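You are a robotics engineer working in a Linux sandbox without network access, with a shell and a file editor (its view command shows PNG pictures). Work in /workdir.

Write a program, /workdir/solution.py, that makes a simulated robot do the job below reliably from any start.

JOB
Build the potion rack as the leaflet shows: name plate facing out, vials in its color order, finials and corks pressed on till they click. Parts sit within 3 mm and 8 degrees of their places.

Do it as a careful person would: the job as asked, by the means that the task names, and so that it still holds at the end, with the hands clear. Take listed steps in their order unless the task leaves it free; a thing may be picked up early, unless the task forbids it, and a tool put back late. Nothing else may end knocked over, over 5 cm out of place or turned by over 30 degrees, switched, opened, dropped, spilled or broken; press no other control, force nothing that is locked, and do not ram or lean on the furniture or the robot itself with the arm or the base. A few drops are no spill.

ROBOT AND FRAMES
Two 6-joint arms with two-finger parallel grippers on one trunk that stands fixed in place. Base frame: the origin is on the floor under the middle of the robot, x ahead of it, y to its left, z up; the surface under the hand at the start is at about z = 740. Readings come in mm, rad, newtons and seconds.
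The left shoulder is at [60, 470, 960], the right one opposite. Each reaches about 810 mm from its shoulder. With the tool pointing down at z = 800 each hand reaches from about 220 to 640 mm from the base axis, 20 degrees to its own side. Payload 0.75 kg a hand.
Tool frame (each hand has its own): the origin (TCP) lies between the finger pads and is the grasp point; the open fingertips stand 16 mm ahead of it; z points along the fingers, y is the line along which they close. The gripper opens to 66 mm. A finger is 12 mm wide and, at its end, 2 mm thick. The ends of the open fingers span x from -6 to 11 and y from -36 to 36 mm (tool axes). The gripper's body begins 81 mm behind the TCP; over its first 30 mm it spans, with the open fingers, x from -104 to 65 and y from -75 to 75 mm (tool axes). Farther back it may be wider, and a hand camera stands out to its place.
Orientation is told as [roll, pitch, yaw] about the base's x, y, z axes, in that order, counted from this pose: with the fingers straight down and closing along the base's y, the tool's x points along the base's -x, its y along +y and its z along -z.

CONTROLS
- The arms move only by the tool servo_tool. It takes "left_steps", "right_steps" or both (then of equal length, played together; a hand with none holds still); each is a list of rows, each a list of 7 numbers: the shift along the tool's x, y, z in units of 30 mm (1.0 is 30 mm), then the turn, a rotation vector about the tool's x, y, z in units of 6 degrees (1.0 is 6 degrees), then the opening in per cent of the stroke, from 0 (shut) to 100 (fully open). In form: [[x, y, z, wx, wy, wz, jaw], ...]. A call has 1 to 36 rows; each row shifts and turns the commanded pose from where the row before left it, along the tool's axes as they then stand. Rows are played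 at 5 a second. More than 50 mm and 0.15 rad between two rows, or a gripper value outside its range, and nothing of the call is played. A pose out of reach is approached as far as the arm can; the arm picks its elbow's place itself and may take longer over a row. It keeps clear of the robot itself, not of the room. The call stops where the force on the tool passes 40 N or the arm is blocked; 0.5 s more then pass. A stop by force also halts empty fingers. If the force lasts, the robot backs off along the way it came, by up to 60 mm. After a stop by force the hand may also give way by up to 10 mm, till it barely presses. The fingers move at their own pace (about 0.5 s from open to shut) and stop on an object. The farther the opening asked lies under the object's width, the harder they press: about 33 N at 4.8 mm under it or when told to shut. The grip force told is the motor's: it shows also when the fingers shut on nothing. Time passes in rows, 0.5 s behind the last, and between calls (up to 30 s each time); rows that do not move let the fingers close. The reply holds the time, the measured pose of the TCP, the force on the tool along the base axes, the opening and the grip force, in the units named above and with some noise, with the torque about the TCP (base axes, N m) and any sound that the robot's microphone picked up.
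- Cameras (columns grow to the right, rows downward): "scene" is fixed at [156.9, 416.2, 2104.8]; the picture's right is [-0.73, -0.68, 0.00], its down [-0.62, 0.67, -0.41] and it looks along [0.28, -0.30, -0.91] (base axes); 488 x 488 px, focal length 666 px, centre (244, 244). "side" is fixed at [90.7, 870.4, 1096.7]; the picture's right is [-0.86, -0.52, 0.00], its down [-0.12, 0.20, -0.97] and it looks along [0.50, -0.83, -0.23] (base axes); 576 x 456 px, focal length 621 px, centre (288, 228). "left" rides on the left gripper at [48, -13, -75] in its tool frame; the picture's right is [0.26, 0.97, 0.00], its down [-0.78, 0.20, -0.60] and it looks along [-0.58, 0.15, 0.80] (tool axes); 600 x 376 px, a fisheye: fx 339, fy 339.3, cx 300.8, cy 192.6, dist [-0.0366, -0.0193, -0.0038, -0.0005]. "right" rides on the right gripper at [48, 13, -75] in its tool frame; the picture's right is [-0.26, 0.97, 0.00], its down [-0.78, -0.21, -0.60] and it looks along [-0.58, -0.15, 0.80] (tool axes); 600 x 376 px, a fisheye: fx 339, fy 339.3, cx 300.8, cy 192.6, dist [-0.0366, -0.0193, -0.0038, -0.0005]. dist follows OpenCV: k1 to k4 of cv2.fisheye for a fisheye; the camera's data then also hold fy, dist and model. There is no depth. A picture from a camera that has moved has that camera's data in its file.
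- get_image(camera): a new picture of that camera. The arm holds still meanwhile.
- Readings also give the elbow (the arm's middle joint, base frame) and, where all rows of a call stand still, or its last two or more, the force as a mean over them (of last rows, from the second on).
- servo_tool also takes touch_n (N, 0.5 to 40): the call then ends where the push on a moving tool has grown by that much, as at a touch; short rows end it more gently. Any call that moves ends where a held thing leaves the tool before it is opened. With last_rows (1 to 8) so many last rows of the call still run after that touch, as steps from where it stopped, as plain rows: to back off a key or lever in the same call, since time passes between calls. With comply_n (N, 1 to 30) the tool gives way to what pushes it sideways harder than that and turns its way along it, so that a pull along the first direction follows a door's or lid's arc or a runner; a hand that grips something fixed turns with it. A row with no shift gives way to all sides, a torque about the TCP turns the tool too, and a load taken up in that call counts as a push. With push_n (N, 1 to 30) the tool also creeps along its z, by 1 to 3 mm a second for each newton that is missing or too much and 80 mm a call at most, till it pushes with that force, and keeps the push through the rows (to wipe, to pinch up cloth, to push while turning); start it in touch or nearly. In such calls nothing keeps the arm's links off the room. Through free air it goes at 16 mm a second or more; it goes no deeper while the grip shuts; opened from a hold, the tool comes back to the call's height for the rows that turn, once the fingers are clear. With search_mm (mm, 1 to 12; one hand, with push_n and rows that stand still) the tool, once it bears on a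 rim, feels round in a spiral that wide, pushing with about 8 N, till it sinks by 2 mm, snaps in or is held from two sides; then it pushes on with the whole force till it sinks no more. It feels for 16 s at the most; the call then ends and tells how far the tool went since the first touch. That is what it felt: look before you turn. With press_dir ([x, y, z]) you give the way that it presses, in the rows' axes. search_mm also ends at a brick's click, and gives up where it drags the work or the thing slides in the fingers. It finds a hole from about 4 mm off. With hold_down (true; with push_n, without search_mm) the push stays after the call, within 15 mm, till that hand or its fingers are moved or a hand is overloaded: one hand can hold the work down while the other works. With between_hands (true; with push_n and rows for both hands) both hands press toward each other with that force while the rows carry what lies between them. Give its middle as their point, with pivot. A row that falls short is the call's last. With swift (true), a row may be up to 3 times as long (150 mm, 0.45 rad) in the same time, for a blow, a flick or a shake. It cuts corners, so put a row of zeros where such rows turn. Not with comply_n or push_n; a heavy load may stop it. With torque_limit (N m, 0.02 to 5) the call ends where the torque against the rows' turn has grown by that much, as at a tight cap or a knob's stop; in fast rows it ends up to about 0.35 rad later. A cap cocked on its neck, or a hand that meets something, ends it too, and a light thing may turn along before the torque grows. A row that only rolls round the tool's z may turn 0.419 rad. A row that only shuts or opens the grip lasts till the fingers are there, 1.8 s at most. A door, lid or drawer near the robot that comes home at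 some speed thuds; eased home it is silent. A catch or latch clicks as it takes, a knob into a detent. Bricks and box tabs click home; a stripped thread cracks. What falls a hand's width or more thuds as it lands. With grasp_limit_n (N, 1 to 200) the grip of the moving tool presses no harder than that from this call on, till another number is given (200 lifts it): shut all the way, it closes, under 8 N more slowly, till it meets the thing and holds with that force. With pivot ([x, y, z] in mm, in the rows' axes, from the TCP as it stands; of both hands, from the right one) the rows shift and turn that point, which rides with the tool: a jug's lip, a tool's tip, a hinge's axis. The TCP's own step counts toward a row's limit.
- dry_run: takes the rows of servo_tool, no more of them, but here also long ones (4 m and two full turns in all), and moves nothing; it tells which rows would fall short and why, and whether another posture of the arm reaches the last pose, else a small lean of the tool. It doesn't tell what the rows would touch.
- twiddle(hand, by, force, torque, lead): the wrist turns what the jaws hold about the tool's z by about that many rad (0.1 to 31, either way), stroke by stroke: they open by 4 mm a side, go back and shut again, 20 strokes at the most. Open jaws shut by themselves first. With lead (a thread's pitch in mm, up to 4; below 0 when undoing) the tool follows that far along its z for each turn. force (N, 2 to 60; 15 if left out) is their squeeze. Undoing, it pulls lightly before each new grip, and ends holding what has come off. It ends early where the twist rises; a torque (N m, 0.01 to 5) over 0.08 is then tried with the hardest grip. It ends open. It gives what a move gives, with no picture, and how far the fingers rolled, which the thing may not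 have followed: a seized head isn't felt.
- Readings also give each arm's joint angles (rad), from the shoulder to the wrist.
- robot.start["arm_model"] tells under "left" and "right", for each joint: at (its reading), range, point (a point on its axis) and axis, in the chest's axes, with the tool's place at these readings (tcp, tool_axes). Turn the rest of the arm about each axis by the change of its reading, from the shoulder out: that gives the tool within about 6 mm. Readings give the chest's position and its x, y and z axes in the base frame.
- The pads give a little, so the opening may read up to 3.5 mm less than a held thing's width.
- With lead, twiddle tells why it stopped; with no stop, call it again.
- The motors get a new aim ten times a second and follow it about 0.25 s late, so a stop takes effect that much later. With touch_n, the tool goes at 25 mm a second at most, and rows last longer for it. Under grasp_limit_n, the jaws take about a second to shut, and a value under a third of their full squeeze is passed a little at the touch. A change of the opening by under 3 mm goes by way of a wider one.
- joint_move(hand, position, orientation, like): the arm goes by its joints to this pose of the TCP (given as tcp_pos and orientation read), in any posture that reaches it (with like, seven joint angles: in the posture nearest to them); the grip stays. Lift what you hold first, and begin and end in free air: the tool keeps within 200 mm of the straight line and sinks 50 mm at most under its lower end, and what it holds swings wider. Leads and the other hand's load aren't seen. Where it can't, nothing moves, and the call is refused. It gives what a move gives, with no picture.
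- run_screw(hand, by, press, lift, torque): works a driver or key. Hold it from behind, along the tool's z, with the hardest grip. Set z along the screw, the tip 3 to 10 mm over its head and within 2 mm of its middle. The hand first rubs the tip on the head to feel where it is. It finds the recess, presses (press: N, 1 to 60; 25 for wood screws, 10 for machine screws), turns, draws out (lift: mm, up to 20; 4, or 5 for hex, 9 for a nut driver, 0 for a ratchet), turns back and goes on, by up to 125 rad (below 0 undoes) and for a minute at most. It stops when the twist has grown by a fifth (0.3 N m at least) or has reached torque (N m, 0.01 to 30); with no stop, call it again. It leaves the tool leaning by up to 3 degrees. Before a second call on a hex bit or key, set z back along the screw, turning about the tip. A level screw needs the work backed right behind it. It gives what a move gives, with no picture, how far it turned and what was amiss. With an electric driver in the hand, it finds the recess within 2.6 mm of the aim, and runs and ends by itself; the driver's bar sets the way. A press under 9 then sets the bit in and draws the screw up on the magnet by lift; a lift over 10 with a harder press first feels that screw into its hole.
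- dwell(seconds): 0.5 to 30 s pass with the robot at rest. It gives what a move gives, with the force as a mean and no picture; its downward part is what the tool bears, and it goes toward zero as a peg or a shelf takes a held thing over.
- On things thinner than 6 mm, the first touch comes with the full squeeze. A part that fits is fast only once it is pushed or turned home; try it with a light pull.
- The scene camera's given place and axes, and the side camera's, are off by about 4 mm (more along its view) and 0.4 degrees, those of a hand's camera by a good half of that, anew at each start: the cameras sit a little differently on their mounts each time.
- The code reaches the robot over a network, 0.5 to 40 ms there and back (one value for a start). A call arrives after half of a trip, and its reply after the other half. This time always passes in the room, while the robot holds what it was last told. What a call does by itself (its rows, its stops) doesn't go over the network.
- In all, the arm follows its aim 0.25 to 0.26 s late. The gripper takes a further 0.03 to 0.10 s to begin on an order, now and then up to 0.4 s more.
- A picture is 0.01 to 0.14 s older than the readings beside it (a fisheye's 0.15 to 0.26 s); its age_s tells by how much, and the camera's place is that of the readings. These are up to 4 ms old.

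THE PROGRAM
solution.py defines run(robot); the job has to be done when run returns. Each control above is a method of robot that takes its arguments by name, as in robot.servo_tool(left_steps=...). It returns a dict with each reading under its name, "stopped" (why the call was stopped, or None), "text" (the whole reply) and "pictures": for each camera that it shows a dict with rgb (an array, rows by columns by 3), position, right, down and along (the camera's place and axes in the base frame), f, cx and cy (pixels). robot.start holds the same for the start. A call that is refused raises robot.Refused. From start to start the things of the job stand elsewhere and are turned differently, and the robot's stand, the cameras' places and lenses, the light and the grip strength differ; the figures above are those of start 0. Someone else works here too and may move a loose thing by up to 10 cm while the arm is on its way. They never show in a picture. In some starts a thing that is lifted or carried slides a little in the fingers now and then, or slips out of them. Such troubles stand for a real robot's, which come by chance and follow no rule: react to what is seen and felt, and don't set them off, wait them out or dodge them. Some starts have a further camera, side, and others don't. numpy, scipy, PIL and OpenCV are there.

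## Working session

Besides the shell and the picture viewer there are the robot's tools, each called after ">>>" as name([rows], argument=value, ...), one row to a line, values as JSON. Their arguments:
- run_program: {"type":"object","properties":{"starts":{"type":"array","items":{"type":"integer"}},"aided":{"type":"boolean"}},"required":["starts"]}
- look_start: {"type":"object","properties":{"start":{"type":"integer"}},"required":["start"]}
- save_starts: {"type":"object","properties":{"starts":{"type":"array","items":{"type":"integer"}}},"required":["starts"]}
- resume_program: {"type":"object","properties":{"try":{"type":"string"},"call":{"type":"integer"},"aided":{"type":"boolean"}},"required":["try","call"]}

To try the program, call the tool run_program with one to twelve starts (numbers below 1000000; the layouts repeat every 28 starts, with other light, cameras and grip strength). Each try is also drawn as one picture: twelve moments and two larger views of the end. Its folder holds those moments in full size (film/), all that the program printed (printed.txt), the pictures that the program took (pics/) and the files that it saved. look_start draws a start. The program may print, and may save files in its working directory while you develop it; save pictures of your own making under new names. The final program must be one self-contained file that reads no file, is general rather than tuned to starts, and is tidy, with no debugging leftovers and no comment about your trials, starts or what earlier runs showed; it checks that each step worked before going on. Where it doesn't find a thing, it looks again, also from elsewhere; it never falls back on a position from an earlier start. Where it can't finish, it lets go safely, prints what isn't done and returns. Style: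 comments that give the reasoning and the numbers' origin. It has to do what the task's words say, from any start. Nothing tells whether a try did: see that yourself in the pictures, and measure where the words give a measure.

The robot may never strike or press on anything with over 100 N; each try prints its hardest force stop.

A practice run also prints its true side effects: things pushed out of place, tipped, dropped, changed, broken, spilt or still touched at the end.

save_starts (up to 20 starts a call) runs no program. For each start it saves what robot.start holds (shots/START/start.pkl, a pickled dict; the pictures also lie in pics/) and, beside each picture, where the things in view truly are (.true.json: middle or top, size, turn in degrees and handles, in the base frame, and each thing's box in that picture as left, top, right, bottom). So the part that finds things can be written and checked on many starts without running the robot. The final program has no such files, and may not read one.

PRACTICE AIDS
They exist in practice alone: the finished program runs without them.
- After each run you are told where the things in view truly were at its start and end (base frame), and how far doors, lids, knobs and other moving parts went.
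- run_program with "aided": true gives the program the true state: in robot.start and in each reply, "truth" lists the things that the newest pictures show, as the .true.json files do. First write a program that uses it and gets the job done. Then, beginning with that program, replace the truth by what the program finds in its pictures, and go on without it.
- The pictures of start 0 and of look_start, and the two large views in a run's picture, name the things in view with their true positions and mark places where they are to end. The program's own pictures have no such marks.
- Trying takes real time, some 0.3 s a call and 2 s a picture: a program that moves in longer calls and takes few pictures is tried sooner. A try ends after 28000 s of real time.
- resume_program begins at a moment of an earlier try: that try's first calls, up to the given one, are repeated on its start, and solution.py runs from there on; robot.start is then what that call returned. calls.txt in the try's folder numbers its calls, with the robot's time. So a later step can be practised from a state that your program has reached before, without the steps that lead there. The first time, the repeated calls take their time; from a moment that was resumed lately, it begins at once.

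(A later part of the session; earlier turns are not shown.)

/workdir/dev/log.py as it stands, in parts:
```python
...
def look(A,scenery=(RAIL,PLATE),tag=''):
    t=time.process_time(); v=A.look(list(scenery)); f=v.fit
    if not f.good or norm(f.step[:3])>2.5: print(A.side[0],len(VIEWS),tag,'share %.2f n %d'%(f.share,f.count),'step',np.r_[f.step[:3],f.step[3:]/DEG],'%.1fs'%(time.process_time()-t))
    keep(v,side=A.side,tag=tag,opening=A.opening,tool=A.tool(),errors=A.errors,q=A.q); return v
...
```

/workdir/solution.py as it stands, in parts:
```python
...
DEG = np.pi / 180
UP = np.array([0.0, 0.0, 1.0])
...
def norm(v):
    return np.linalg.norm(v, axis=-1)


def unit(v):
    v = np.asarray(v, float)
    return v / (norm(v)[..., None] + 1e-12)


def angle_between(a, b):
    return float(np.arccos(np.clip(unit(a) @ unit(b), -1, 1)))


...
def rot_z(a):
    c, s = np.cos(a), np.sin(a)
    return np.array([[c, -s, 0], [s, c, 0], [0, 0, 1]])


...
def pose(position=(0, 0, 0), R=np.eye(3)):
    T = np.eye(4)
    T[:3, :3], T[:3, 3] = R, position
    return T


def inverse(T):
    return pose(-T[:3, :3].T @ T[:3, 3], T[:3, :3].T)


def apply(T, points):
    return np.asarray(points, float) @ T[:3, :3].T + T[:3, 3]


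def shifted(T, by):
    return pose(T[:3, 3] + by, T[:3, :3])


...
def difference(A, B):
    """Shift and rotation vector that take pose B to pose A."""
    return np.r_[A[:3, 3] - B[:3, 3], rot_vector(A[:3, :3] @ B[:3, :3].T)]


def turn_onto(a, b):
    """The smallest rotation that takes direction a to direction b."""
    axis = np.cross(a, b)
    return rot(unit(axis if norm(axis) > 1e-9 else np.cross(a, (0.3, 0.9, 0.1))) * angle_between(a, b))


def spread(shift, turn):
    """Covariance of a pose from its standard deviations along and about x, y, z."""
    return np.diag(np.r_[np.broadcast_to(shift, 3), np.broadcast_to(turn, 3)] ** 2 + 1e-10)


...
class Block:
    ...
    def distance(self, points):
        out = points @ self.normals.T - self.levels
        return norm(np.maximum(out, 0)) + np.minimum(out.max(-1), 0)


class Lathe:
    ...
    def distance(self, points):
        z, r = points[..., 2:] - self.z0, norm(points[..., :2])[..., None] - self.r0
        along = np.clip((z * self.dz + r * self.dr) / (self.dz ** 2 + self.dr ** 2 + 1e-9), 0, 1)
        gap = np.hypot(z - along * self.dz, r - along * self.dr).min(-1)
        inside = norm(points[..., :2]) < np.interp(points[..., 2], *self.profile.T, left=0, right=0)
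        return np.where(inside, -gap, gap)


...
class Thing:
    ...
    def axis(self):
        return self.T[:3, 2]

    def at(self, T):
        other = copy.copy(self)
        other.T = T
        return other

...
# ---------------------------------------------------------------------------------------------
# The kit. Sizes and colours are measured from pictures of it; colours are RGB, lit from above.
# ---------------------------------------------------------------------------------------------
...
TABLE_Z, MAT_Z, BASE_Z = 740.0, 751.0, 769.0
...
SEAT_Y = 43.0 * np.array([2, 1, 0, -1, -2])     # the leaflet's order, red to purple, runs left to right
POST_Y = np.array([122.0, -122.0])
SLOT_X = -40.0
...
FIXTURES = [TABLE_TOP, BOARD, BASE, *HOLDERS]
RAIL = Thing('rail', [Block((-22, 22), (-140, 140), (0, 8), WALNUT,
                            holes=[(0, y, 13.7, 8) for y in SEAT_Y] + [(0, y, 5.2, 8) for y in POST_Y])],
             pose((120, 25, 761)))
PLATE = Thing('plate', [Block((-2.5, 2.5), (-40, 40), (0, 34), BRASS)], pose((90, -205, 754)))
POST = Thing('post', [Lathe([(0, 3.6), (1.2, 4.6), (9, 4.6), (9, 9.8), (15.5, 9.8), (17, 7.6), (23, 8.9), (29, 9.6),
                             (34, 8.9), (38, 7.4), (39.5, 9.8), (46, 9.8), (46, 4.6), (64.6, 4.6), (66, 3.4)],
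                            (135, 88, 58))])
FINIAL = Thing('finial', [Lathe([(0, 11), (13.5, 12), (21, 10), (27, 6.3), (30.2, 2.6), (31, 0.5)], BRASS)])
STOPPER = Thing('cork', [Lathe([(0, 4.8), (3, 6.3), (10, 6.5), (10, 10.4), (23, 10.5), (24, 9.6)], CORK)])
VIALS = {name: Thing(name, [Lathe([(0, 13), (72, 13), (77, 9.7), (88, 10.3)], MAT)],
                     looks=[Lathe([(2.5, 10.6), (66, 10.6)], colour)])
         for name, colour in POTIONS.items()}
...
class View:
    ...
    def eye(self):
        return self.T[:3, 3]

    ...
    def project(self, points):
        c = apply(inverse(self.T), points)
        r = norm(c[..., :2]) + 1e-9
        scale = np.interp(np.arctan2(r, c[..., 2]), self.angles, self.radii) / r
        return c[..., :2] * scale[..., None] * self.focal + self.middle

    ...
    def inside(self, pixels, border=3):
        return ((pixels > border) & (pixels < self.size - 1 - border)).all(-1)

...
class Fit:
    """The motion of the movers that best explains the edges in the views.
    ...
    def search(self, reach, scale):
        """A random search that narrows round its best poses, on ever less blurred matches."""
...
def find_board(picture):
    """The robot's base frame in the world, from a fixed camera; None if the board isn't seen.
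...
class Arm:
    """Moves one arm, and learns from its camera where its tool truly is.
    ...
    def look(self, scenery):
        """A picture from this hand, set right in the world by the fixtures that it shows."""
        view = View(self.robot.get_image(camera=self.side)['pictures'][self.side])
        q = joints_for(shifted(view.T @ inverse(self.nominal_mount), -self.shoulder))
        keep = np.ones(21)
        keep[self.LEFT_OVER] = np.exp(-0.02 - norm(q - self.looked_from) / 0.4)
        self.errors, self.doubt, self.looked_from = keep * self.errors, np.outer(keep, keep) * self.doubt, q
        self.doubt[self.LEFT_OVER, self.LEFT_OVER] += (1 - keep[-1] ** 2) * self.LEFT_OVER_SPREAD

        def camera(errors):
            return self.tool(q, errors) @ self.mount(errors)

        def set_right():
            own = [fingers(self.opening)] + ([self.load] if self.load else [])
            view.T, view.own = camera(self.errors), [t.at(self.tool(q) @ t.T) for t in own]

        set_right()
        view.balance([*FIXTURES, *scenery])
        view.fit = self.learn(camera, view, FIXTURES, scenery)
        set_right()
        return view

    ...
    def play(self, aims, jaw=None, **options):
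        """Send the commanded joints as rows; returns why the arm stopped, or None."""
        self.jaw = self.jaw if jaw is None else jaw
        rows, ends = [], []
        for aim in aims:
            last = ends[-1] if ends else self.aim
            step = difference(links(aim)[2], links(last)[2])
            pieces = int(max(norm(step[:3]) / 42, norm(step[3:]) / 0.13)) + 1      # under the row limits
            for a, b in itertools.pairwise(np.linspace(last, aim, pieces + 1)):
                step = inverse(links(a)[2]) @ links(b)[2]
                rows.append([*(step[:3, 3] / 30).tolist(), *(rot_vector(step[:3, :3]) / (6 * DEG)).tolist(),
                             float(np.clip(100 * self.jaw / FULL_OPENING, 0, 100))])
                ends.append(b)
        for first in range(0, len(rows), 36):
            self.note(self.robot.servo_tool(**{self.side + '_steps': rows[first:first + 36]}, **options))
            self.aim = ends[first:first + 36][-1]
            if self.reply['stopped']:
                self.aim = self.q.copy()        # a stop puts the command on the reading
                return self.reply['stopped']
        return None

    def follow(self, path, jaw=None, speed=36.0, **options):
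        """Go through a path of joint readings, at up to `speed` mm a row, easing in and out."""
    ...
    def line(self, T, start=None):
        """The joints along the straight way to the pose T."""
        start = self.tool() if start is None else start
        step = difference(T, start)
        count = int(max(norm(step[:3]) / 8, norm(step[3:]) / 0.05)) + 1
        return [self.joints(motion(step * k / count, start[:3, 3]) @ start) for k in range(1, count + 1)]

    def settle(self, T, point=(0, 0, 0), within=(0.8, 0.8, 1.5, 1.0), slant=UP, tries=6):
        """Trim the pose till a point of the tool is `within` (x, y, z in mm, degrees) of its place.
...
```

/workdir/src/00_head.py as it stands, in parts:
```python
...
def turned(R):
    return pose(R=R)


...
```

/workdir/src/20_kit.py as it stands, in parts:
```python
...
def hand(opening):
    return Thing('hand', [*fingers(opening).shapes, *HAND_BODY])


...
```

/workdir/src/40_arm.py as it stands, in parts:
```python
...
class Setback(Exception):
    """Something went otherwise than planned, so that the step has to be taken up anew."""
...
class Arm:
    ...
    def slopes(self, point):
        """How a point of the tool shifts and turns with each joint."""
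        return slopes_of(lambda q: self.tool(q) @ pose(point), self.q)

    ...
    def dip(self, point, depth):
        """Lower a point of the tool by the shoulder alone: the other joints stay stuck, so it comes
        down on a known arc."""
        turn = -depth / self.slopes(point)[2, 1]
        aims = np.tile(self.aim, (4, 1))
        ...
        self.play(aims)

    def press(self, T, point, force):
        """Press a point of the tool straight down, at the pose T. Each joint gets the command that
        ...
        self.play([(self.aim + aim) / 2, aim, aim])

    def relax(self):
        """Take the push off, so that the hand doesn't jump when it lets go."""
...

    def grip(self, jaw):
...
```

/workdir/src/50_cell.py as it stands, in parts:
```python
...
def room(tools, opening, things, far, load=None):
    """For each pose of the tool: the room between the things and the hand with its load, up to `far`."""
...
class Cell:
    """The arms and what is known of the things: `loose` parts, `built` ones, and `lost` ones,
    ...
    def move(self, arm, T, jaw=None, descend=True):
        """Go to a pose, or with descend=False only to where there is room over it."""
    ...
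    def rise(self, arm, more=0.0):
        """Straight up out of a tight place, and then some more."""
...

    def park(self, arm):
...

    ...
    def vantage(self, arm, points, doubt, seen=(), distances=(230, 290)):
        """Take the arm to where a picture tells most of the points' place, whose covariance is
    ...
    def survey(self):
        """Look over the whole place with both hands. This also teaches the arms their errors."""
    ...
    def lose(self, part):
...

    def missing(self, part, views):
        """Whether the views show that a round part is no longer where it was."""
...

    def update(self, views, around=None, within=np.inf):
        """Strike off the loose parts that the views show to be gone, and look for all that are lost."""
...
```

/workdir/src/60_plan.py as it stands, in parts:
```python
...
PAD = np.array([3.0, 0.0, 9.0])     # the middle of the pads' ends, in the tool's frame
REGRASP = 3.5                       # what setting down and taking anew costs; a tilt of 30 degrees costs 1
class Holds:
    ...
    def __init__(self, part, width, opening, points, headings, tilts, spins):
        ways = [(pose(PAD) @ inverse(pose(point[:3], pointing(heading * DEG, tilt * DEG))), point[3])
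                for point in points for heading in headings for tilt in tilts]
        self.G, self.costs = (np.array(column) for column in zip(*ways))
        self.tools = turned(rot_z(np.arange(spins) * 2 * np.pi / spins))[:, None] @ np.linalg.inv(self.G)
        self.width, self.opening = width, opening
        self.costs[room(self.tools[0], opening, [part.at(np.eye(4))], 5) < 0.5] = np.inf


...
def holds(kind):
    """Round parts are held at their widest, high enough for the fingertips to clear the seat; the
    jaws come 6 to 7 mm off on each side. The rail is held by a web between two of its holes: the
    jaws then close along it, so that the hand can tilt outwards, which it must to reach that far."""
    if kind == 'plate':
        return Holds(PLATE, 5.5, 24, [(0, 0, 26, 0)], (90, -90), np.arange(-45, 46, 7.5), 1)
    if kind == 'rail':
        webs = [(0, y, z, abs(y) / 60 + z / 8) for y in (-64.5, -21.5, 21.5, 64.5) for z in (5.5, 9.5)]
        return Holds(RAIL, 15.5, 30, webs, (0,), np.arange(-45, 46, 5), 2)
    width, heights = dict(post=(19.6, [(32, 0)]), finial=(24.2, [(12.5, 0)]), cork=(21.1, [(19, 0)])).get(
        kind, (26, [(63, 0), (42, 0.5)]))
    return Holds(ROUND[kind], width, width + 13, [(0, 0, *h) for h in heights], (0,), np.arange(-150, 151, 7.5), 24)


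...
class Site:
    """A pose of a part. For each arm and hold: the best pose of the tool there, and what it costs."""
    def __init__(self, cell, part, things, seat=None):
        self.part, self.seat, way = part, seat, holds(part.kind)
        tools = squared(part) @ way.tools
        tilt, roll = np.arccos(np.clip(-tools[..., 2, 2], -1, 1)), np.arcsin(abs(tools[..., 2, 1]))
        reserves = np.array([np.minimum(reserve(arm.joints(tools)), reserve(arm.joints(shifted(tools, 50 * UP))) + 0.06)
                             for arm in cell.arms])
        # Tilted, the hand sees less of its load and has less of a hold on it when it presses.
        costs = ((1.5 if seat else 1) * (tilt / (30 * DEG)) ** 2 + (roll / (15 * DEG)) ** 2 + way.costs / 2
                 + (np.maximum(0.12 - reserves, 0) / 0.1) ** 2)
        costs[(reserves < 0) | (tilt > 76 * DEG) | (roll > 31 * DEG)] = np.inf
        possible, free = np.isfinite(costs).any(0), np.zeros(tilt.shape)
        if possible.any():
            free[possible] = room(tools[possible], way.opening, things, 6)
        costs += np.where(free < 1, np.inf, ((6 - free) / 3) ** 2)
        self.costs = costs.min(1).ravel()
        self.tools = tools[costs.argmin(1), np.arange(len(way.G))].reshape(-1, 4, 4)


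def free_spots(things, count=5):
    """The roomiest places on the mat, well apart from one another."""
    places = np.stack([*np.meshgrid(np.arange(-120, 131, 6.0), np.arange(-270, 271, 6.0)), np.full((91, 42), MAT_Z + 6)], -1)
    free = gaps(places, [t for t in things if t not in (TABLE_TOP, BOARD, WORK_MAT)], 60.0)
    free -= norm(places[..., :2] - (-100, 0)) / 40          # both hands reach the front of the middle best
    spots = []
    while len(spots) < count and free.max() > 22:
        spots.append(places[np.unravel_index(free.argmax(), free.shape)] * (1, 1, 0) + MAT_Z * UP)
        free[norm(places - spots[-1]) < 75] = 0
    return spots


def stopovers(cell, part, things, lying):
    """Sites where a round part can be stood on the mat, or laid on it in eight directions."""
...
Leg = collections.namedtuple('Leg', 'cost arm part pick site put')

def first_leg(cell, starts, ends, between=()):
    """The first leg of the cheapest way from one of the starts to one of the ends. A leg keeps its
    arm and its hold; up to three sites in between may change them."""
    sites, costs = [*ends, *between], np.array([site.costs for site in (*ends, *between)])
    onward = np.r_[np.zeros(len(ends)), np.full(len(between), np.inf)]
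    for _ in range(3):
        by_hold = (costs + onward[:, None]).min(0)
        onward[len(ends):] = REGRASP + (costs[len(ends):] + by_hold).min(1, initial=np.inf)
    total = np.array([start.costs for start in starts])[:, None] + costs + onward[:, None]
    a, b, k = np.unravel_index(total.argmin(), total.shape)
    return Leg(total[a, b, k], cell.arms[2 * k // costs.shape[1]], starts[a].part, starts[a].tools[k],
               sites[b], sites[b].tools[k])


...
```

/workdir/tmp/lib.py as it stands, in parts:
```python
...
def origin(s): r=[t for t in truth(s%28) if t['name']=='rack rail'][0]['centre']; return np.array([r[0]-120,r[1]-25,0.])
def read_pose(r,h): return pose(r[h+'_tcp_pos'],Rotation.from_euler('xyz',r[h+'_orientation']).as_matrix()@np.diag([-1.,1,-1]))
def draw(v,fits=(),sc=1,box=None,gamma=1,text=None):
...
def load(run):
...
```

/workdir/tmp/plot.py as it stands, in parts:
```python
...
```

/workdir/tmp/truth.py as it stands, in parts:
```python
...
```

```bash
cd /workdir; python3 - <<'E'
p='src/60_plan.py'; s=open(p).read()
i=s.index('def first_leg'); 
s=s[:i]+'''def first_leg(cell, start, ends, between=()):
    """The first leg of the cheapest way to one of the ends. A leg keeps its arm and its hold; up
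    to three sites in between may change them."""
    sites, costs = [*ends, *between], np.array([site.costs for site in (*ends, *between)])
    onward = np.r_[np.zeros(len(ends)), np.full(len(between), np.inf)]
    for _ in range(3):
        by_hold = (costs + onward[:, None]).min(0)
        onward[len(ends):] = REGRASP + (costs[len(ends):] + by_hold).min(1, initial=np.inf)
    total = start.costs + costs + onward[:, None]
    n, k = np.unravel_index(total.argmin(), total.shape)
    return Leg(total[n, k], cell.arms[2 * k // costs.shape[1]], start.part, start.tools[k], sites[n], sites[n].tools[k])


def cheapest(cell, part, seats, without=(), direct=False):
    """The best first leg for a part to one of the seats, as if some things weren't there."""
    things = cell.things(part, *without)
    start, ends = Site(cell, part, things), [Site(cell, seat.part, things, seat) for seat in seats]
    leg, between = first_leg(cell, start, ends), []
    for lying, worth in ((False, REGRASP + 1), (True, 2 * REGRASP + 2)):
        if part.kind in ROUND and leg.cost > worth and not direct:
            between += stopovers(cell, part, things, lying)
            leg = first_leg(cell, start, ends, between)
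    return leg


def clearing(cell, part, seats, cost):
    """A leg that takes another loose part out of the way, if that saves enough of this cost."""
    others = [t for t in cell.loose if t.kind in ROUND and t is not part]
    ideal = cheapest(cell, part, seats, others)
    tools, opening = np.array([ideal.pick, ideal.put]), holds(part.kind).opening
    blockers = [t for t in others if room(tools, opening, [t], 5).min() < 4 or ideal.site.part.distance(t.centre) < 18]
    shadow = [hand(round(opening)).at(shifted(T, -drop * UP)) for T in tools for drop in (0, 40, 80)]
    for blocker in blockers if ideal.cost + 1.5 * REGRASP * len(blockers) < cost else ():
        things = cell.things(blocker)
        ends = stopovers(cell, blocker, [*things, *shadow, ideal.site.part], abs(blocker.axis[2]) < 0.7)
        leg = ends and first_leg(cell, Site(cell, blocker, things), ends)
        if leg and np.isfinite(leg.cost):
            return leg
    return None


def plan(cell, parts, seats):
    """The next leg on the way of one of these like parts to one of the seats."""
    legs = sorted((cheapest(cell, part, seats, direct=True) for part in parts), key=lambda leg: leg.cost)
    for leg in legs:
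        if leg.cost > REGRASP + 1:
            leg = cheapest(cell, leg.part, seats)
        if leg.cost > 2 * REGRASP:
            leg = clearing(cell, leg.part, seats, leg.cost) or leg
        if np.isfinite(leg.cost):
            return leg
    raise Setback(f'no way to bring the {parts[0].kind} to its place')
'''
s=s.replace('''    places = np.stack([*np.meshgrid(np.arange(-120, 131, 6.0), np.arange(-270, 271, 6.0)), np.full((91, 42), MAT_Z + 6)], -1)
''','''    places = np.mgrid[-120:131:6, -270:271:6, MAT_Z + 6:MAT_Z + 7].reshape(3, -1).T
''').replace("spots.append(places[np.unravel_index(free.argmax(), free.shape)] * (1, 1, 0) + MAT_Z * UP)","spots.append(np.r_[places[free.argmax(), :2], MAT_Z])")
open(p,'w').write(s)
E
cat > src/70_job.py <<'E'


# ---------------------------------------------------------------------------------------------
# The job
# ---------------------------------------------------------------------------------------------

# A part in its place. `gates` are the heights over it at which the part has to find a hole,
# `within` is how near it is brought before that (mm and degrees), `clicks` that it snaps on.
Seat = collections.namedtuple('Seat', 'part gates within clicks')
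ROUND_FIT = (0.6, 0.6, 1.5, 1.5, 1.5, 20)
STEPS = {
    'name plate': [Seat(PLATE.at(pose((SLOT_X, 0, BASE_Z - 8))), (8,), (0.35, 0.5, 1.5, 1.5, 1.5, 0.4), False)],
    'posts': [Seat(POST.at(pose((0, y, BASE_Z - 9))), (9,), ROUND_FIT, False) for y in POST_Y],
    'rail': [Seat(RAIL.at(pose((0, 0, 806))), (20,), (0.7, 0.7, 1.5, 0.6, 2, 0.4), False)],
    'finials': [Seat(FINIAL.at(pose((0, y, 814))), (12,), ROUND_FIT, True) for y in POST_Y],
    **{f'{name} vial': [Seat(vial.at(pose((0, y, BASE_Z - 3))), (48, 3), (0.5, 0.5, 1.5, 1, 1, 20), False)]
       for (name, vial), y in zip(VIALS.items(), SEAT_Y)},
    'corks': [Seat(STOPPER.at(pose((0, y, 844))), (10,), ROUND_FIT, True) for y in SEAT_Y]}
HOVER = 4.0         # over a gate: trimming the pose makes the hand jump by up to 2 mm


def nearest(part, T):
    """Of the poses that are as good as T for this part, the one nearest to its present pose."""
    if part.kind in ROUND:
        return pose(T[:3, 3], turn_onto(part.axis, T[:3, 2]) @ part.T[:3, :3])
    return T @ turned(rot_z(np.pi)) if part.kind == 'rail' and part.T[:3, 0] @ T[:3, 0] < 0 else T


def still_holds(arm):
    """The opening reads 1.7 mm less than what is between the pads."""
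    return abs(arm.opening + 1.7 - holds(arm.load.kind).width) < 3


def confirm(cell, part, view):
    """The part's pose from close by. Whatever the view shows to be gone from its place is lost."""
    for other in [t for t in cell.loose if t.kind in ROUND and norm(t.centre - part.centre) < 160]:
        if cell.missing(other, [view]):
            cell.lose(other)
            raise Setback(f'the {other.kind} is no longer where it was')
    stands = abs(part.axis[2]) > 0.999
    cov = spread((2, 2, 0.2), (0, 0, (part.kind not in ROUND) * DEG)) if stands else spread((2, 2, 0.7), 3 * DEG)
    fit = Fit([view], [part], cell.things(part), part.centre, cov)
    note('confirm', part.kind, fit=fit)    #dev
    if fit.share < 0.3 and fit.count > 0:
        cell.lose(part)
        raise Setback(f'the {part.kind} is no longer where it was')
    return part.at(fit.M @ part.T)


def pick(cell, leg):
    arm, way = leg.arm, holds(leg.part.kind)
    cell.move(arm, leg.pick @ pose((0, 0, -55)), way.opening, descend=False)
    part = confirm(cell, leg.part, cell.look(arm))
    T = part.T @ inverse(leg.part.T) @ leg.pick
    cell.move(arm, T)
    arm.settle(T, PAD, (1.5, 1.5, 1.5, 3, 3, 3), tries=3)
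    G = inverse(arm.tool()) @ part.T
    note('at', difference(arm.tool(), T))    #dev
    arm.grip(0)
    # The fingers centre the part between them.
    arm.load = part.at(shifted(G, (0, -(G @ inverse(part.T) @ T)[1, 3], 0)))
    cell.loose.remove(leg.part)
    note('gripped', arm.opening)    #dev
    if not still_holds(arm):
        raise Setback(f'the {part.kind} was not caught')


def foot(part):
    """Points round the lower end of a part, where it is to go in."""
    shell = part.shapes[0].shell(8)
    shell = apply(part.T, shell[np.argsort(apply(part.T, shell)[:, 2])[:max(len(shell) // 3, 20)]])
    return shell[::len(shell) // 16]


def measure(cell, arm, again=False, need=0.35):
    """Correct where the load is, by pictures from both hands, till that is good to `need` mm.

    It may slide and pivot between the pads at any time, but across them it stays as it was."""
    own = cell.look(arm)
    own.own = own.own[:1]
    tool, held, other = arm.tool(), arm.held, cell.other(arm)
    axes, points, views = np.kron(np.eye(2), tool[:3, :3]), foot(held), []
    cov = axes @ (spread((2.5, 0.3, 2.5), np.array([0.5, 4, 0.5]) * DEG) if again else
                  spread((3, 2, 3), np.array([2, 5, 2]) * DEG)) @ axes.T
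    info = np.linalg.inv(cov[:3, :3])
    for view in (own, None, None):
        if view is None:
            if np.diag(np.linalg.inv(info))[:2].max() < need ** 2 or not cell.vantage(other, points, np.linalg.inv(info)):
                break
            view = cell.look(other)
        if view.fit.good and view.inside(view.project(points)).mean() > 0.5:
            views.append(view)
            sight = points.mean(0) - view.eye
            info = info + (np.eye(3) - np.outer(unit(sight), unit(sight))) * (250 / norm(sight) / 0.2) ** 2
    fit = views and Fit(views, [held], [*cell.things(), hand(round(arm.opening)).at(tool)], apply(tool, PAD), cov)
    note('measure', held.kind, len(views), fit=fit)    #dev
    if not fit or fit.share < 0.3:
        raise Setback(f"the {held.kind} can't be seen in the hand")
    arm.load = arm.load.at(inverse(tool) @ fit.M @ held.T)


def tool_for(arm, T, over=0.0):
    """The tool's pose that has the load so far over the pose T."""
    return shifted(nearest(arm.held, T), over * UP) @ inverse(arm.load.T)


def peck(arm, seat, gate, offset):
    """Line the load up just over a gate and let it down; tells whether it went in."""
    goal, tip = shifted(seat.part.T, offset), arm.load.T[:3, 3]
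    slant = arm.slopes(tip)[:3, 1]
    slant = slant / slant[2]
    T = shifted(tool_for(arm, goal, gate), HOVER * slant)
    miss = difference(T @ pose(tip), arm.tool() @ pose(tip))
    if norm(miss[:3]) > 2.5 or norm(miss[3:]) > 2 * DEG:
        arm.follow(arm.line(T), speed=6)
    left = arm.settle(T, tip, seat.within, slant)
    note('hover', '%.1f' % left, difference(arm.tool() @ pose(tip), T @ pose(tip)))    #dev
    # It takes 5 mm more than the rim's height to get over the joints' friction and a chamfer.
    arm.dip(tip, arm.held.T[2, 3] - goal[2, 3] - gate + 5.5)
    note('dip', difference(arm.held.T, shifted(nearest(arm.held, goal), gate * UP)), arm.reply[arm.side + '_ft_force'])    #dev
    return arm.held.T[2, 3] - goal[2, 3] < gate - 1.7


def push_home(arm, seat):
    """Down to the seat, and on till it clicks if it is to; tells whether a click was heard."""
    T, tip = tool_for(arm, seat.part.T), arm.load.T[:3, 3]
    arm.follow(arm.line(T), speed=6)
    for force in (4, 10, 16, 22, 28) if seat.clicks else (4,):
        if 'click' not in arm.reply['text']:
            arm.press(T, tip, force)
        note('press', force, difference(arm.tool() @ pose(tip), T @ pose(tip)), arm.reply[arm.side + '_ft_force'])    #dev
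    return 'click' in arm.reply['text']


def sits(part, seat, mm, degrees):
    miss = difference(part.T, nearest(part, seat.part.T))
    return norm(miss[:3]) < mm and norm(miss[3:]) < degrees * DEG


def insert(cell, arm, seat):
    cell.move(arm, tool_for(arm, seat.part.T, seat.gates[0] + 2 * HOVER))
    clicked = False
    for attempt in range(10):
        measure(cell, arm, again=attempt > 0)
        height = arm.held.T[2, 3] - seat.part.T[2, 3]
        note('is', difference(arm.held.T, nearest(arm.held, seat.part.T)))    #dev
        if height < 1.3 and (clicked or not seat.clicks or attempt > 3):
            return
        gates = [gate for gate in seat.gates if gate < height + 1.5]
        if not gates or peck(arm, seat, gates[0], np.zeros(3)):
            clicked |= push_home(arm, seat)
            arm.relax()
    raise Setback(f"the {seat.part.kind} doesn't go in")


def set_down(cell, arm, T):
    cell.move(arm, tool_for(arm, T, 2 * HOVER))
    measure(cell, arm, need=2.0)
    T = tool_for(arm, T)
    arm.follow(arm.line(shifted(T, HOVER * UP)), speed=6)
    arm.follow(arm.line(shifted(T, -1.5 * UP)), speed=4)
    arm.relax()


def let_go(cell, arm):
    part, arm.load = arm.held, None
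    arm.grip(holds(part.kind).opening)
    cell.loose.append(part)
    cell.rise(arm)
    return part


def carry(cell, leg):
    """One leg: take a part, and put it in its seat or down on the way there."""
    arm, seat = leg.arm, leg.site.seat
    pick(cell, leg)
    # Of the spins that a round part allows, the plan has chosen one.
    cell.move(arm, shifted(leg.put, (seat.gates[0] if seat else 0) * UP), descend=False)
    if seat:
        insert(cell, arm, seat)
    else:
        set_down(cell, arm, leg.site.part.T)
    part = let_go(cell, arm)
    if seat:
        views = [cell.look(a) for a in cell.arms]
        fit = Fit(views, [part], [*cell.things(part), *arm.things], part.centre, spread(1.2, 1.5 / part.radius))
        cell.loose.remove(part)
        part = part.at(fit.M @ part.T)
        note('left', difference(part.T, nearest(part, seat.part.T)), fit=fit)    #dev
        (cell.lost if fit.share < 0.3 else cell.built if sits(part, seat, 2.2, 5) else cell.loose).append(part)


def recover(cell):
    """After a setback: hands up and empty, and look for what is lost."""
    for arm in cell.arms:
        if arm.load and not still_holds(arm):
            cell.lost.append(arm.held)
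            arm.grip(holds(arm.load.kind).opening)
            arm.load = None
        if arm.load:
            raise SystemExit
        cell.rise(arm)
    for part in list(cell.lost):
        if part in cell.lost and part.T[2, 3]:
            cell.search(part.centre)
    if cell.lost:
        cell.survey()


def do_step(cell, seats):
    """Fill these seats; tells whether that was done."""
    kind = seats[0].part.kind
    for _ in range(8 * len(seats) + 4):
        free = [seat for seat in seats if not any(sits(part, seat, 5, 10) for part in cell.built if part.kind == kind)]
        if not free:
            return True
        try:
            if any(part.kind == kind for part in cell.lost):
                raise Setback(f'a {kind} is missing')
            carry(cell, plan(cell, [part for part in cell.loose if part.kind == kind], free))
        except Setback as setback:
            print(f'{kind}: {setback}')
            recover(cell)
    return False


def run(robot):
    cell = Cell(robot, find_board(robot.start['pictures']['scene']))
    cell.survey()
    for name, seats in STEPS.items():
        if not do_step(cell, seats):
            break
    for arm in cell.arms:
        cell.park(arm)
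E
cat > dev/hooks.py <<'E'
# ---- dev hooks: logging, state dumps, resume
import pickle,time,os,traceback,sys
np.set_printoptions(precision=2,suppress=True,linewidth=200)
CFG=dict(steps=None,resume=None,stop=None); CFG.update(globals().get('DEV',{}))
class Spy:
    def __init__(s,robot,n=0): s.r=robot; s.start=robot.start; s.Refused=robot.Refused; s.n=n; s.real=0; s.t=0; s.truth=robot.start.get('truth')
    def __getattr__(s,name):
        if name.startswith('__'): raise AttributeError(name)
        def call(**k):
            t=time.time(); r=getattr(s.r,name)(**k); s.n+=1; s.real+=time.time()-t; s.t=r.get('t',s.t)
            if r.get('truth'): s.truth=r['truth']
            x=[l for l in r['text'].split('\n') if l and not l.startswith(('left','right','chest','t:'))]
            if x and name!='get_image': note('TEXT',' | '.join(x)[:300])
            pickle.dump(dict(n=s.n,name=name,args=k,r={a:b for a,b in r.items() if a!='pictures'}),F['calls'])
            if name=='servo_tool' and 'cell' in F:
                for a in F['cell'].arms:
                    if a.side+'_steps' not in k and norm(np.subtract(r[a.side+'_tcp_pos'],a.read[:3,3]))>1.5: note('NUDGED',a.side,np.subtract(r[a.side+'_tcp_pos'],a.read[:3,3]))
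            return r
        return call
F={}
def fmt(a):
    if isinstance(a,np.ndarray) and a.shape==(6,): return '[%.1f %.1f %.1f | %.1f %.1f %.1f]'%(*a[:3],*a[3:]/DEG)
    if isinstance(a,(list,np.ndarray)) and np.shape(a)==(3,): return '[%.1f %.1f %.1f]'%tuple(a)
    return '%.2f'%a if isinstance(a,float) else str(a)
def brief(t): return (t.kind,t.T)
def note(*a,fit=None):
    if 'log' not in F: return
    s=' '.join(map(fmt,a))
    if fit:
        s+=' fit#%d %s share %.2f n %d %s'%(F['nfit'],[getattr(v,'n',0) for v in fit.views],fit.share,fit.count,fmt(fit.step)); F['nfit']+=1
        pickle.dump(dict(tag=a[0],views=[dict(n=v.n,side=v.side,T=v.T,own=[brief(t) for t in v.own],opening=v.opening) for v in fit.views],movers=[brief(t) for t in fit.movers],scenery=[brief(t) for t in fit.scenery if t not in FIXTURES and t not in BASKETS],openings=[b.opening for b in F['cell'].arms],pivot=fit.pivot,cov=fit.cov,step=fit.step),F['fits']); F['fits'].flush()
    print('%4d %5.0f %s'%(F['spy'].n,F['spy'].t,s),file=F['log'],flush=True)
_look=Arm.look
def look(self,scenery):
    before=self.tool(); v=_look(self,scenery); v.n=F['spy'].n; v.side=self.side; v.opening=self.opening
    d=difference(self.tool(),before)
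    if not v.fit.good or norm(d[:3])>1.5: note('  look',self.side,'share %.2f n %d'%(v.fit.share,v.fit.count),d)
    pickle.dump(dict(n=v.n,side=v.side,T=v.T,own=[brief(t) for t in v.own],opening=v.opening,errors=self.errors,q=self.q,share=v.fit.share,count=v.fit.count),F['views']); F['views'].flush()
    return v
Arm.look=look
def tilt_of(T): return '%s h%d t%d'%(fmt(T[:3,3]),np.arctan2(T[1,2],T[0,2])/DEG,np.arccos(-T[2,2])/DEG)
def dump(cell):
    arms=[{k:(brief(v) if k=='load' and v else v) for k,v in a.__dict__.items() if k not in('robot','reply')} for a in cell.arms]
    pickle.dump(dict(n=F['spy'].n,base=cell.base,arms=arms,leaflet=[t.T for t in cell.furniture if t.kind=='leaflet'],**{k:[brief(t) for t in getattr(cell,k)] for k in('loose','built','lost')}),F['states']); F['states'].flush()
def unpickle(f):
    f=open(f,'rb')
    while True:
        try: yield pickle.load(f)
        except (EOFError,pickle.UnpicklingError): return
def restore(st,robot=None):
    K={**ROUND,'rail':RAIL,'plate':PLATE}; cell=Cell.__new__(Cell); cell.robot=robot; cell.base=st['base']; cell.arms=[]
    for d in st['arms']:
        a=Arm.__new__(Arm); a.__dict__.update(d); a.robot=robot; a.load=d['load'] and K[d['load'][0]].at(d['load'][1]); cell.arms.append(a)
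    cell.furniture=[*BASKETS,TRUNK.at(cell.base),*[LEAFLET.at(T) for T in st['leaflet']]]
    for k in('loose','built','lost'): setattr(cell,k,[K[kind].at(T) for kind,T in st[k]])
    return cell
_plan=plan
def plan(cell,parts,seats):
    dump(cell); t=time.process_time()
    if CFG['stop'] and CFG['stop'](cell): raise SystemExit
    leg=_plan(cell,parts,seats)
    note('== PLAN',leg.part.kind,leg.part.centre,'tilt %d'%(angle_between(leg.part.axis,UP)/DEG),leg.arm.side,'cost %.1f'%leg.cost,'pick',tilt_of(leg.pick),'put',tilt_of(leg.put),'SEAT' if leg.site.seat else 'spot','%.1fs'%(time.process_time()-t))
    return leg
_recover=recover
def recover(cell):
    note('!! SETBACK',sys.exc_info()[1]); _recover(cell); note('   recovered; lost',[t.kind for t in cell.lost])
_Cell=Cell.__init__
def init(self,*a): _Cell(self,*a); F['cell']=self
Cell.__init__=init
_run=run
def run(robot):
    t0=time.time(); r=CFG['resume']
    F.update(log=open('log.txt','w'),nfit=0,spy=Spy(robot,r[1] if r else 0),**{k:open(k+'.pkl','wb') for k in('fits','views','states','calls')})
    if CFG['steps']:
        for k in list(STEPS):
            if not any(w in k for w in CFG['steps']): del STEPS[k]
    try:
        if r:
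            F['cell']=cell=restore([s for s in unpickle(f'/workdir/runs/{r[0]}/states.pkl') if s['n']==r[1]][0],F['spy'])
            for a in cell.arms: a.note(robot.start)
            for name,seats in STEPS.items():
                if not do_step(cell,seats): break
            for arm in cell.arms: cell.park(arm)
        else: _run(F['spy'])
    except SystemExit: print('exit')
    except Exception: traceback.print_exc(file=sys.stdout)
    finally:
        if 'cell' in F: dump(F['cell']); print('built',len(F['cell'].built),end=' ')
        print('calls',F['spy'].n,'sim %d real %d (robot %d) cpu %d'%(F['spy'].t,time.time()-t0,F['spy'].real,time.process_time()))
        for f in F.values():
            if hasattr(type(f),'close'): f.close()
E
cat > tmp/build.py <<'E'
import glob,sys
out=''.join(open(f).read() for f in sorted(glob.glob('/workdir/src/*.py')))
if sys.argv[1]=='final': out=''.join(l for l in out.splitlines(True) if not l.rstrip().endswith('#dev'))
else: out+='\n\nDEV=dict(%s)\n'%sys.argv[1]+open('/workdir/dev/hooks.py').read()+''.join(open(f).read() for f in sys.argv[2:])
compile(out,'solution.py','exec'); open('/workdir/solution.py','w').write(out); print(len(out.splitlines()),'lines')
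E
cat > tmp/t41.py <<'E'
# plan whole jobs offline on surveyed layouts
exec(open('tmp/lib.py').read()); exec(open('dev/hooks.py').read())
class Fake:
    def __init__(s,st): s.start=st
def offline(s):
    st=start(s%28); cell=Cell(Fake(st),pose(-origin(s))); found=pickle.load(open(f'tmp/found{s}.pkl','rb'))
    cell.furniture.append(LEAFLET.at(found[0][1])); cell.loose+=[ROUND[k].at(T) for k,T in found[1:]]; cell.lost=[]
    return cell
for s in map(int,sys.argv[1:]):
    cell=offline(s); t00=time.time(); out=[]
    for name,seats in STEPS.items():
        free=list(seats); kind=seats[0].part.kind
        for _ in range(20):
            if not free: break
            t=time.time()
            try: leg=_plan(cell,[p for p in cell.loose if p.kind==kind],free)
            except Setback as e: out.append(f'   !! {e}'); break
            out.append(f'  {leg.part.kind:7s}{fmt(leg.part.centre):22s} T{angle_between(leg.part.axis,UP)/DEG:3.0f} {leg.arm.side[0]} c{leg.cost:4.1f} {tilt_of(leg.pick).split("] ")[1]:10s} -> {tilt_of(leg.put):32s} {"SEAT" if leg.site.seat else "T%d"%(angle_between(leg.site.part.axis,UP)/DEG)} {time.time()-t:.1f}s')
            cell.loose.remove(leg.part)
            if leg.site.seat: cell.built.append(leg.site.part); free=[f for f in free if f is not leg.site.seat]
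            else: cell.loose.append(leg.site.part)
    print(s,origin(s),len(out),'legs %.0fs'%(time.time()-t00)); print('\n'.join(out))
E
OMP_NUM_THREADS=1 timeout 300 python3 tmp/t41.py 28 37
```

```text
Traceback (most recent call last):
  File "/workdir/tmp/t41.py", line 16, in <module>
    try: leg=_plan(cell,[p for p in cell.loose if p.kind==kind],free)
             ~~~~~^^^^^^^^^^^^^^^^^^^^^^^^^^^^^^^^^^^^^^^^^^^^^^^^^^^
  File "/workdir/src/60_plan.py", line 143, in plan
    legs = sorted((cheapest(cell, part, seats, direct=True) for part in parts), key=lambda leg: leg.cost)
  File "/workdir/src/60_plan.py", line 143, in <genexpr>
    legs = sorted((cheapest(cell, part, seats, direct=True) for part in parts), key=lambda leg: leg.cost)
                   ~~~~~~~~^^^^^^^^^^^^^^^^^^^^^^^^^^^^^^^^
  File "/workdir/src/60_plan.py", line 116, in cheapest
    start, ends = Site(cell, part, things), [Site(cell, seat.part, things, seat) for seat in seats]
                  ~~~~^^^^^^^^^^^^^^^^^^^^
  File "/workdir/src/60_plan.py", line 51, in __init__
    self.part, self.seat, way = part, seat, holds(part.kind)
                                            ~~~~~^^^^^^^^^^^
  File "/workdir/src/60_plan.py", line 30, in holds
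    return Holds(PLATE, 5.5, 24, [(0, 0, 26, 0)], (90, -90), np.arange(-45, 46, 7.5), 1)
  File "/workdir/src/60_plan.py", line 21, in __init__
    self.costs[room(self.tools[0], opening, [part.at(np.eye(4))], 5) < 0.5] = np.inf
    ~~~~~~~~~~^^^^^^^^^^^^^^^^^^^^^^^^^^^^^^^^^^^^^^^^^^^^^^^^^^^^^^^^^^^^^
OverflowError: cannot convert float infinity to integer
```

```bash
cd /workdir; sed -i 's/self.G, self.costs = (np.array(column) for column in zip(\*ways))/self.G, self.costs = (np.array(column, float) for column in zip(*ways))/' src/60_plan.py; OMP_NUM_THREADS=1 timeout 300 python3 tmp/t41.py 28 37
```

```text
28 [530.  35.   0.] 17 legs 11s
  plate  [90.0 -205.0 771.0]    T  0 r c 3.6 h90 t29    -> [-40.0 -7.1 793.3] h90 t29       SEAT 0.0s
  post   [-173.3 98.7 773.0]    T  0 l c 0.0 h-108 t0   -> [3.0 122.0 801.0] h0 t0          SEAT 0.4s
  post   [-177.9 217.5 773.0]   T  0 l c 6.1 h-10 t44   -> [-4.2 -114.7 796.2] h-60 t45     SEAT 0.6s
  rail   [120.0 25.0 765.0]     T  0 l c 8.8 h0 t35     -> [-7.6 64.5 821.2] h0 t35         SEAT 0.1s
  finial [-85.2 -14.9 766.5]    T  0 l c 0.5 h-108 t0   -> [3.0 122.0 835.5] h0 t0          SEAT 0.5s
  finial [133.7 -326.9 765.5]   T  0 r c 5.9 h-40 t30   -> [-6.1 -118.5 832.8] h-29 t29     SEAT 0.5s
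  red    [-180.8 156.4 784.0]   T  0 l c 0.0 h-108 t0   -> [1.5 88.6 838.0] h0 t0           SEAT 0.3s
  yellow [-10.6 370.5 784.0]    T  0 l c 0.2 h49 t7     -> [-1.1 47.0 837.5] h-75 t7        SEAT 0.2s
  green  [-105.0 220.0 795.0]   T  0 l c 1.4 h49 t22    -> [0.0 6.2 836.2] h-90 t22         SEAT 0.3s
  blue   [208.4 333.0 784.0]    T  0 l c 3.0 h-10 t29   -> [-0.5 -41.2 838.3] h-75 t29      SEAT 0.2s
  purple [56.7 235.3 795.0]     T  0 l c 4.1 h-108 t0   -> [-111.0 0.0 823.0] h0 t0         T0 1.0s
  purple [-114.0 0.0 795.0]     T  0 r c 0.6 h0 t14     -> [-2.6 -90.5 836.9] h59 t14       SEAT 0.2s
  cork   [-189.6 -82.5 752.0]   T  0 l c 0.2 h4 t7      -> [1.1 90.0 871.5] h-105 t7        SEAT 1.2s
  cork   [31.9 -230.5 763.0]    T  0 r c 0.6 h49 t14    -> [-5.0 -87.4 870.9] h15 t14       SEAT 0.9s
  cork   [31.0 -329.2 762.0]    T  0 r c 1.4 h49 t22    -> [-0.5 -43.5 872.5] h44 t22       SEAT 0.6s
  cork   [-111.4 -365.6 752.0]  T  0 r c 2.7 h64 t29    -> [-3.5 -6.1 869.3] h59 t29        SEAT 0.3s
   !! no way to bring the cork to its place
37 [430.  35.   0.] 18 legs 28s
  plate  [90.0 -205.0 771.0]    T  0 r c 0.2 h90 t7     -> [-40.0 1.8 796.3] h90 t7         SEAT 0.0s
  post   [-122.8 358.2 773.0]   T  0 l c 0.0 h-108 t0   -> [3.0 122.0 801.0] h0 t0          SEAT 0.4s
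  post   [-115.0 203.9 784.0]   T  0 l c 1.6 h109 t22   -> [-1.6 -116.0 799.2] h-75 t22     SEAT 0.1s
  rail   [120.0 25.0 765.0]     T  0 l c 1.7 h0 t14     -> [-5.2 21.5 819.4] h0 t14         SEAT 0.0s
  finial [-73.0 -354.5 755.5]   T  0 r c 0.2 h-108 t0   -> [3.0 -122.0 835.5] h0 t0         SEAT 0.5s
  finial [190.5 -285.5 751.4]   T 89 r c12.8 h-7 t8     -> [-108.9 -83.1 771.5] h134 t7     T90 4.1s
  finial [-114.0 -78.0 763.0]   T 90 l c 6.7 h-45 t60   -> [7.1 122.0 832.8] h180 t29       SEAT 0.8s
  red    [135.3 198.7 795.0]    T  0 l c 0.0 h-108 t0   -> [1.5 88.6 838.0] h0 t0           SEAT 0.3s
  yellow [26.5 364.4 784.0]     T  0 l c 0.0 h-107 t0   -> [1.5 45.6 838.0] h0 t0           SEAT 0.4s
  green  [199.0 237.1 784.0]    T  0 l c 0.2 h34 t7     -> [1.1 4.0 837.5] h-105 t7         SEAT 0.3s
  blue   [77.8 245.0 795.0]     T  0 l c 0.2 h49 t7     -> [1.1 -39.0 837.5] h-105 t7       SEAT 0.3s
  purple [-172.1 176.0 784.0]   T  0 l c 0.6 h49 t14    -> [-1.4 -81.0 836.9] h-75 t14      SEAT 0.4s
  cork   [-185.2 -248.4 752.0]  T  0 r c 0.0 h-108 t0   -> [3.0 -86.0 872.0] h0 t0          SEAT 2.0s
  cork   [37.9 -182.2 763.0]    T  0 r c 0.2 h64 t7     -> [-4.1 -43.0 871.5] h0 t7         SEAT 1.2s
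  cork   [123.8 -172.0 763.0]   T  0 r c 0.6 h34 t14    -> [0.4 0.4 872.5] h45 t14          SEAT 0.7s
  cork   [177.6 -210.7 750.0]   T 66 r c13.8 h1 t23     -> [-116.8 -2.8 770.5] h135 t0      T90 9.4s
  cork   [-114.0 0.0 761.5]     T 90 r c 7.2 h45 t52    -> [-6.8 82.1 868.3] h29 t37        SEAT 1.9s
   !! no way to bring the cork to its place
```

```bash
cd /workdir; python3 - <<'E'
p='src/60_plan.py'; s=open(p).read()
s=s.replace("cork=(21.1, [(19, 0)])).get(\n        kind,","cork=(21.1, [(19.5, 0), (13, 0.5)])).get(\n        kind,")
s=s.replace('''            free[possible] = room(tools[possible], way.opening, things, 6)
''','''            free[possible] = room(tools[possible], way.opening, things, 6)
            if seat and part.kind == 'cork':        # the shut fingers are to stay off the vial's neck
                free[possible] *= room(tools[possible], way.width, things, 1) > 0.6
''')
open(p,'w').write(s)
E
OMP_NUM_THREADS=1 timeout 300 python3 tmp/t41.py 28 37 | grep -v "SEAT 0\.\|SEAT 1\." ; python3 tmp/build.py "steps=['plate','posts','rail','finial','red','cork']"
```

```text
28 [530.  35.   0.] 18 legs 23s
  purple [56.7 235.3 795.0]     T  0 l c 4.1 h-108 t0   -> [-111.0 0.0 823.0] h0 t0         T0 1.1s
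  cork   [-189.6 -82.5 752.0]   T  0 l c 0.2 h4 t7      -> [1.1 90.0 872.0] h-105 t7        SEAT 4.1s
  cork   [31.9 -230.5 763.0]    T  0 r c 0.6 h49 t14    -> [-5.0 -87.4 871.4] h15 t14       SEAT 2.7s
  cork   [-194.4 -217.3 752.0]  T180 r c20.0 h-55 t59   -> [-114.0 -6.1 767.8] h89 t30      T90 7.1s
  cork   [-114.0 0.0 761.5]     T 90 l c 7.2 h-90 t52   -> [2.0 50.6 868.8] h-105 t37       SEAT 2.3s
37 [430.  35.   0.] 19 legs 51s
  finial [190.5 -285.5 751.4]   T 89 r c12.8 h-7 t8     -> [-108.9 -83.1 771.5] h134 t7     T90 4.1s
  cork   [-185.2 -248.4 752.0]  T  0 r c 0.0 h-108 t0   -> [3.0 -86.0 872.5] h0 t0          SEAT 6.9s
  cork   [37.9 -182.2 763.0]    T  0 r c 0.2 h64 t7     -> [-4.1 -43.0 872.0] h0 t7         SEAT 4.5s
  cork   [123.8 -172.0 763.0]   T  0 r c 0.6 h49 t14    -> [0.4 0.4 873.0] h45 t14          SEAT 2.8s
  cork   [-23.3 -369.0 752.0]   T180 r c20.2 h-85 t44   -> [-108.7 -161.3 765.7] h135 t45   T90 11.7s
  cork   [-114.0 -156.0 761.5]  T 90 l c 7.2 h-44 t52   -> [6.8 89.9 868.8] h-150 t37       SEAT 4.7s
  cork   [177.6 -210.7 750.0]   T 66 r c13.8 h1 t23     -> [-117.2 -3.2 770.5] h135 t0      T90 9.9s
  cork   [-114.0 0.0 761.5]     T 90 r c 7.2 h45 t52    -> [-2.0 35.4 868.8] h75 t37        SEAT 3.3s
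1852 lines
```

```bash
cd /workdir; python3 - <<'E'
p='src/60_plan.py'; s=open(p).read()
s=s.replace('''            if seat and part.kind == 'cork':        # the shut fingers are to stay off the vial's neck
                free[possible] *= room(tools[possible], way.width, things, 1) > 0.6
''','')
s=s.replace('''        costs[(reserves < 0) | (tilt > 76 * DEG) | (roll > 31 * DEG)] = np.inf
''','''        costs[(reserves < 0) | (tilt > 76 * DEG) | (roll > 31 * DEG)] = np.inf
        if seat:
            costs[..., way.costs > 0.4] = np.inf if part.kind in ROUND else costs[..., way.costs > 0.4]
''')
s=s.replace('''        if seat:
            costs[..., way.costs > 0.4] = np.inf if part.kind in ROUND else costs[..., way.costs > 0.4]
''','''        if seat and part.kind in ROUND:
            costs[..., way.costs > 0] = np.inf        # the lower holds would reach into the rail or round the neck
''')
open(p,'w').write(s)
E
python3 tmp/build.py ""
```

```text
1852 lines
```

>>> run_program(starts=[4], aided=true)

```text
start 4: the program ran to its end; ended at 249 s after 197 calls; force stops 0; side effects: pr plate is still touched; picture: runs/012_start4/film.png
truly, at the start (base frame, mm): name plate middle [570.0, -170.0, 771.0], turned -90.0 degrees; rack rail middle [600.0, 60.0, 765.0], turned -90.0 degrees; turned post middle [361.0, -24.0, 784.0], turned 49.0 degrees; turned post middle [699.0, 314.0, 773.0], turned 104.0 degrees; red vial middle [541.0, 237.0, 795.0], turned -102.0 degrees; yellow vial middle [415.0, 215.0, 795.0], turned -16.0 degrees; green vial middle [476.0, 206.0, 795.0], turned -70.0 degrees; blue vial middle [311.0, 370.0, 784.0], turned 80.0 degrees; purple vial middle [297.0, 291.0, 784.0], turned -54.0 degrees; acorn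 finial middle [607.0, -212.0, 766.0], turned 101.0 degrees; acorn finial middle [338.0, -118.0, 766.0], turned 61.0 degrees; cork stopper middle [387.0, -62.0, 763.0], turned -7.0 degrees; cork stopper middle [440.0, -144.0, 763.0], turned 118.0 degrees; cork stopper middle [552.0, -77.0, 763.0], turned 6.0 degrees; cork stopper middle [395.0, -177.0, 763.0], turned 12.0 degrees; cork stopper middle [600.0, -122.0, 763.0], turned 117.0 degrees
truly, at the end (base frame, mm): name plate middle [439.0, 33.0, 783.0], turned -91.0 degrees; rack rail middle [600.0, 60.0, 765.0], turned -90.0 degrees; turned post middle [361.0, -24.0, 784.0], turned 49.0 degrees; turned post middle [699.0, 314.0, 773.0], turned 104.0 degrees; red vial middle [541.0, 237.0, 795.0], turned -102.0 degrees; yellow vial middle [415.0, 215.0, 795.0], turned -16.0 degrees; green vial middle [476.0, 206.0, 795.0], turned -70.0 degrees; blue vial middle [311.0, 370.0, 784.0], turned 80.0 degrees; purple vial middle [297.0, 291.0, 784.0], turned -54.0 degrees; acorn finial middle [607.0, -212.0, 766.0], turned 101.0 degrees; acorn finial middle [338.0, -118.0, 766.0], turned 61.0 degrees; cork stopper middle [387.0, -62.0, 763.0], turned -7.0 degrees; cork stopper middle [440.0, -144.0, 763.0], turned 118.0 degrees; cork stopper middle [552.0, -77.0, 763.0], turned 6.0 degrees; cork stopper middle [395.0, -177.0, 763.0], turned 12.0 degrees; cork stopper middle [600.0, -122.0, 763.0], turned 117.0 degrees
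plate: the plate doesn't go in
exit
built 0 calls 197 sim 249 real 396 (robot 369) cpu 28
```

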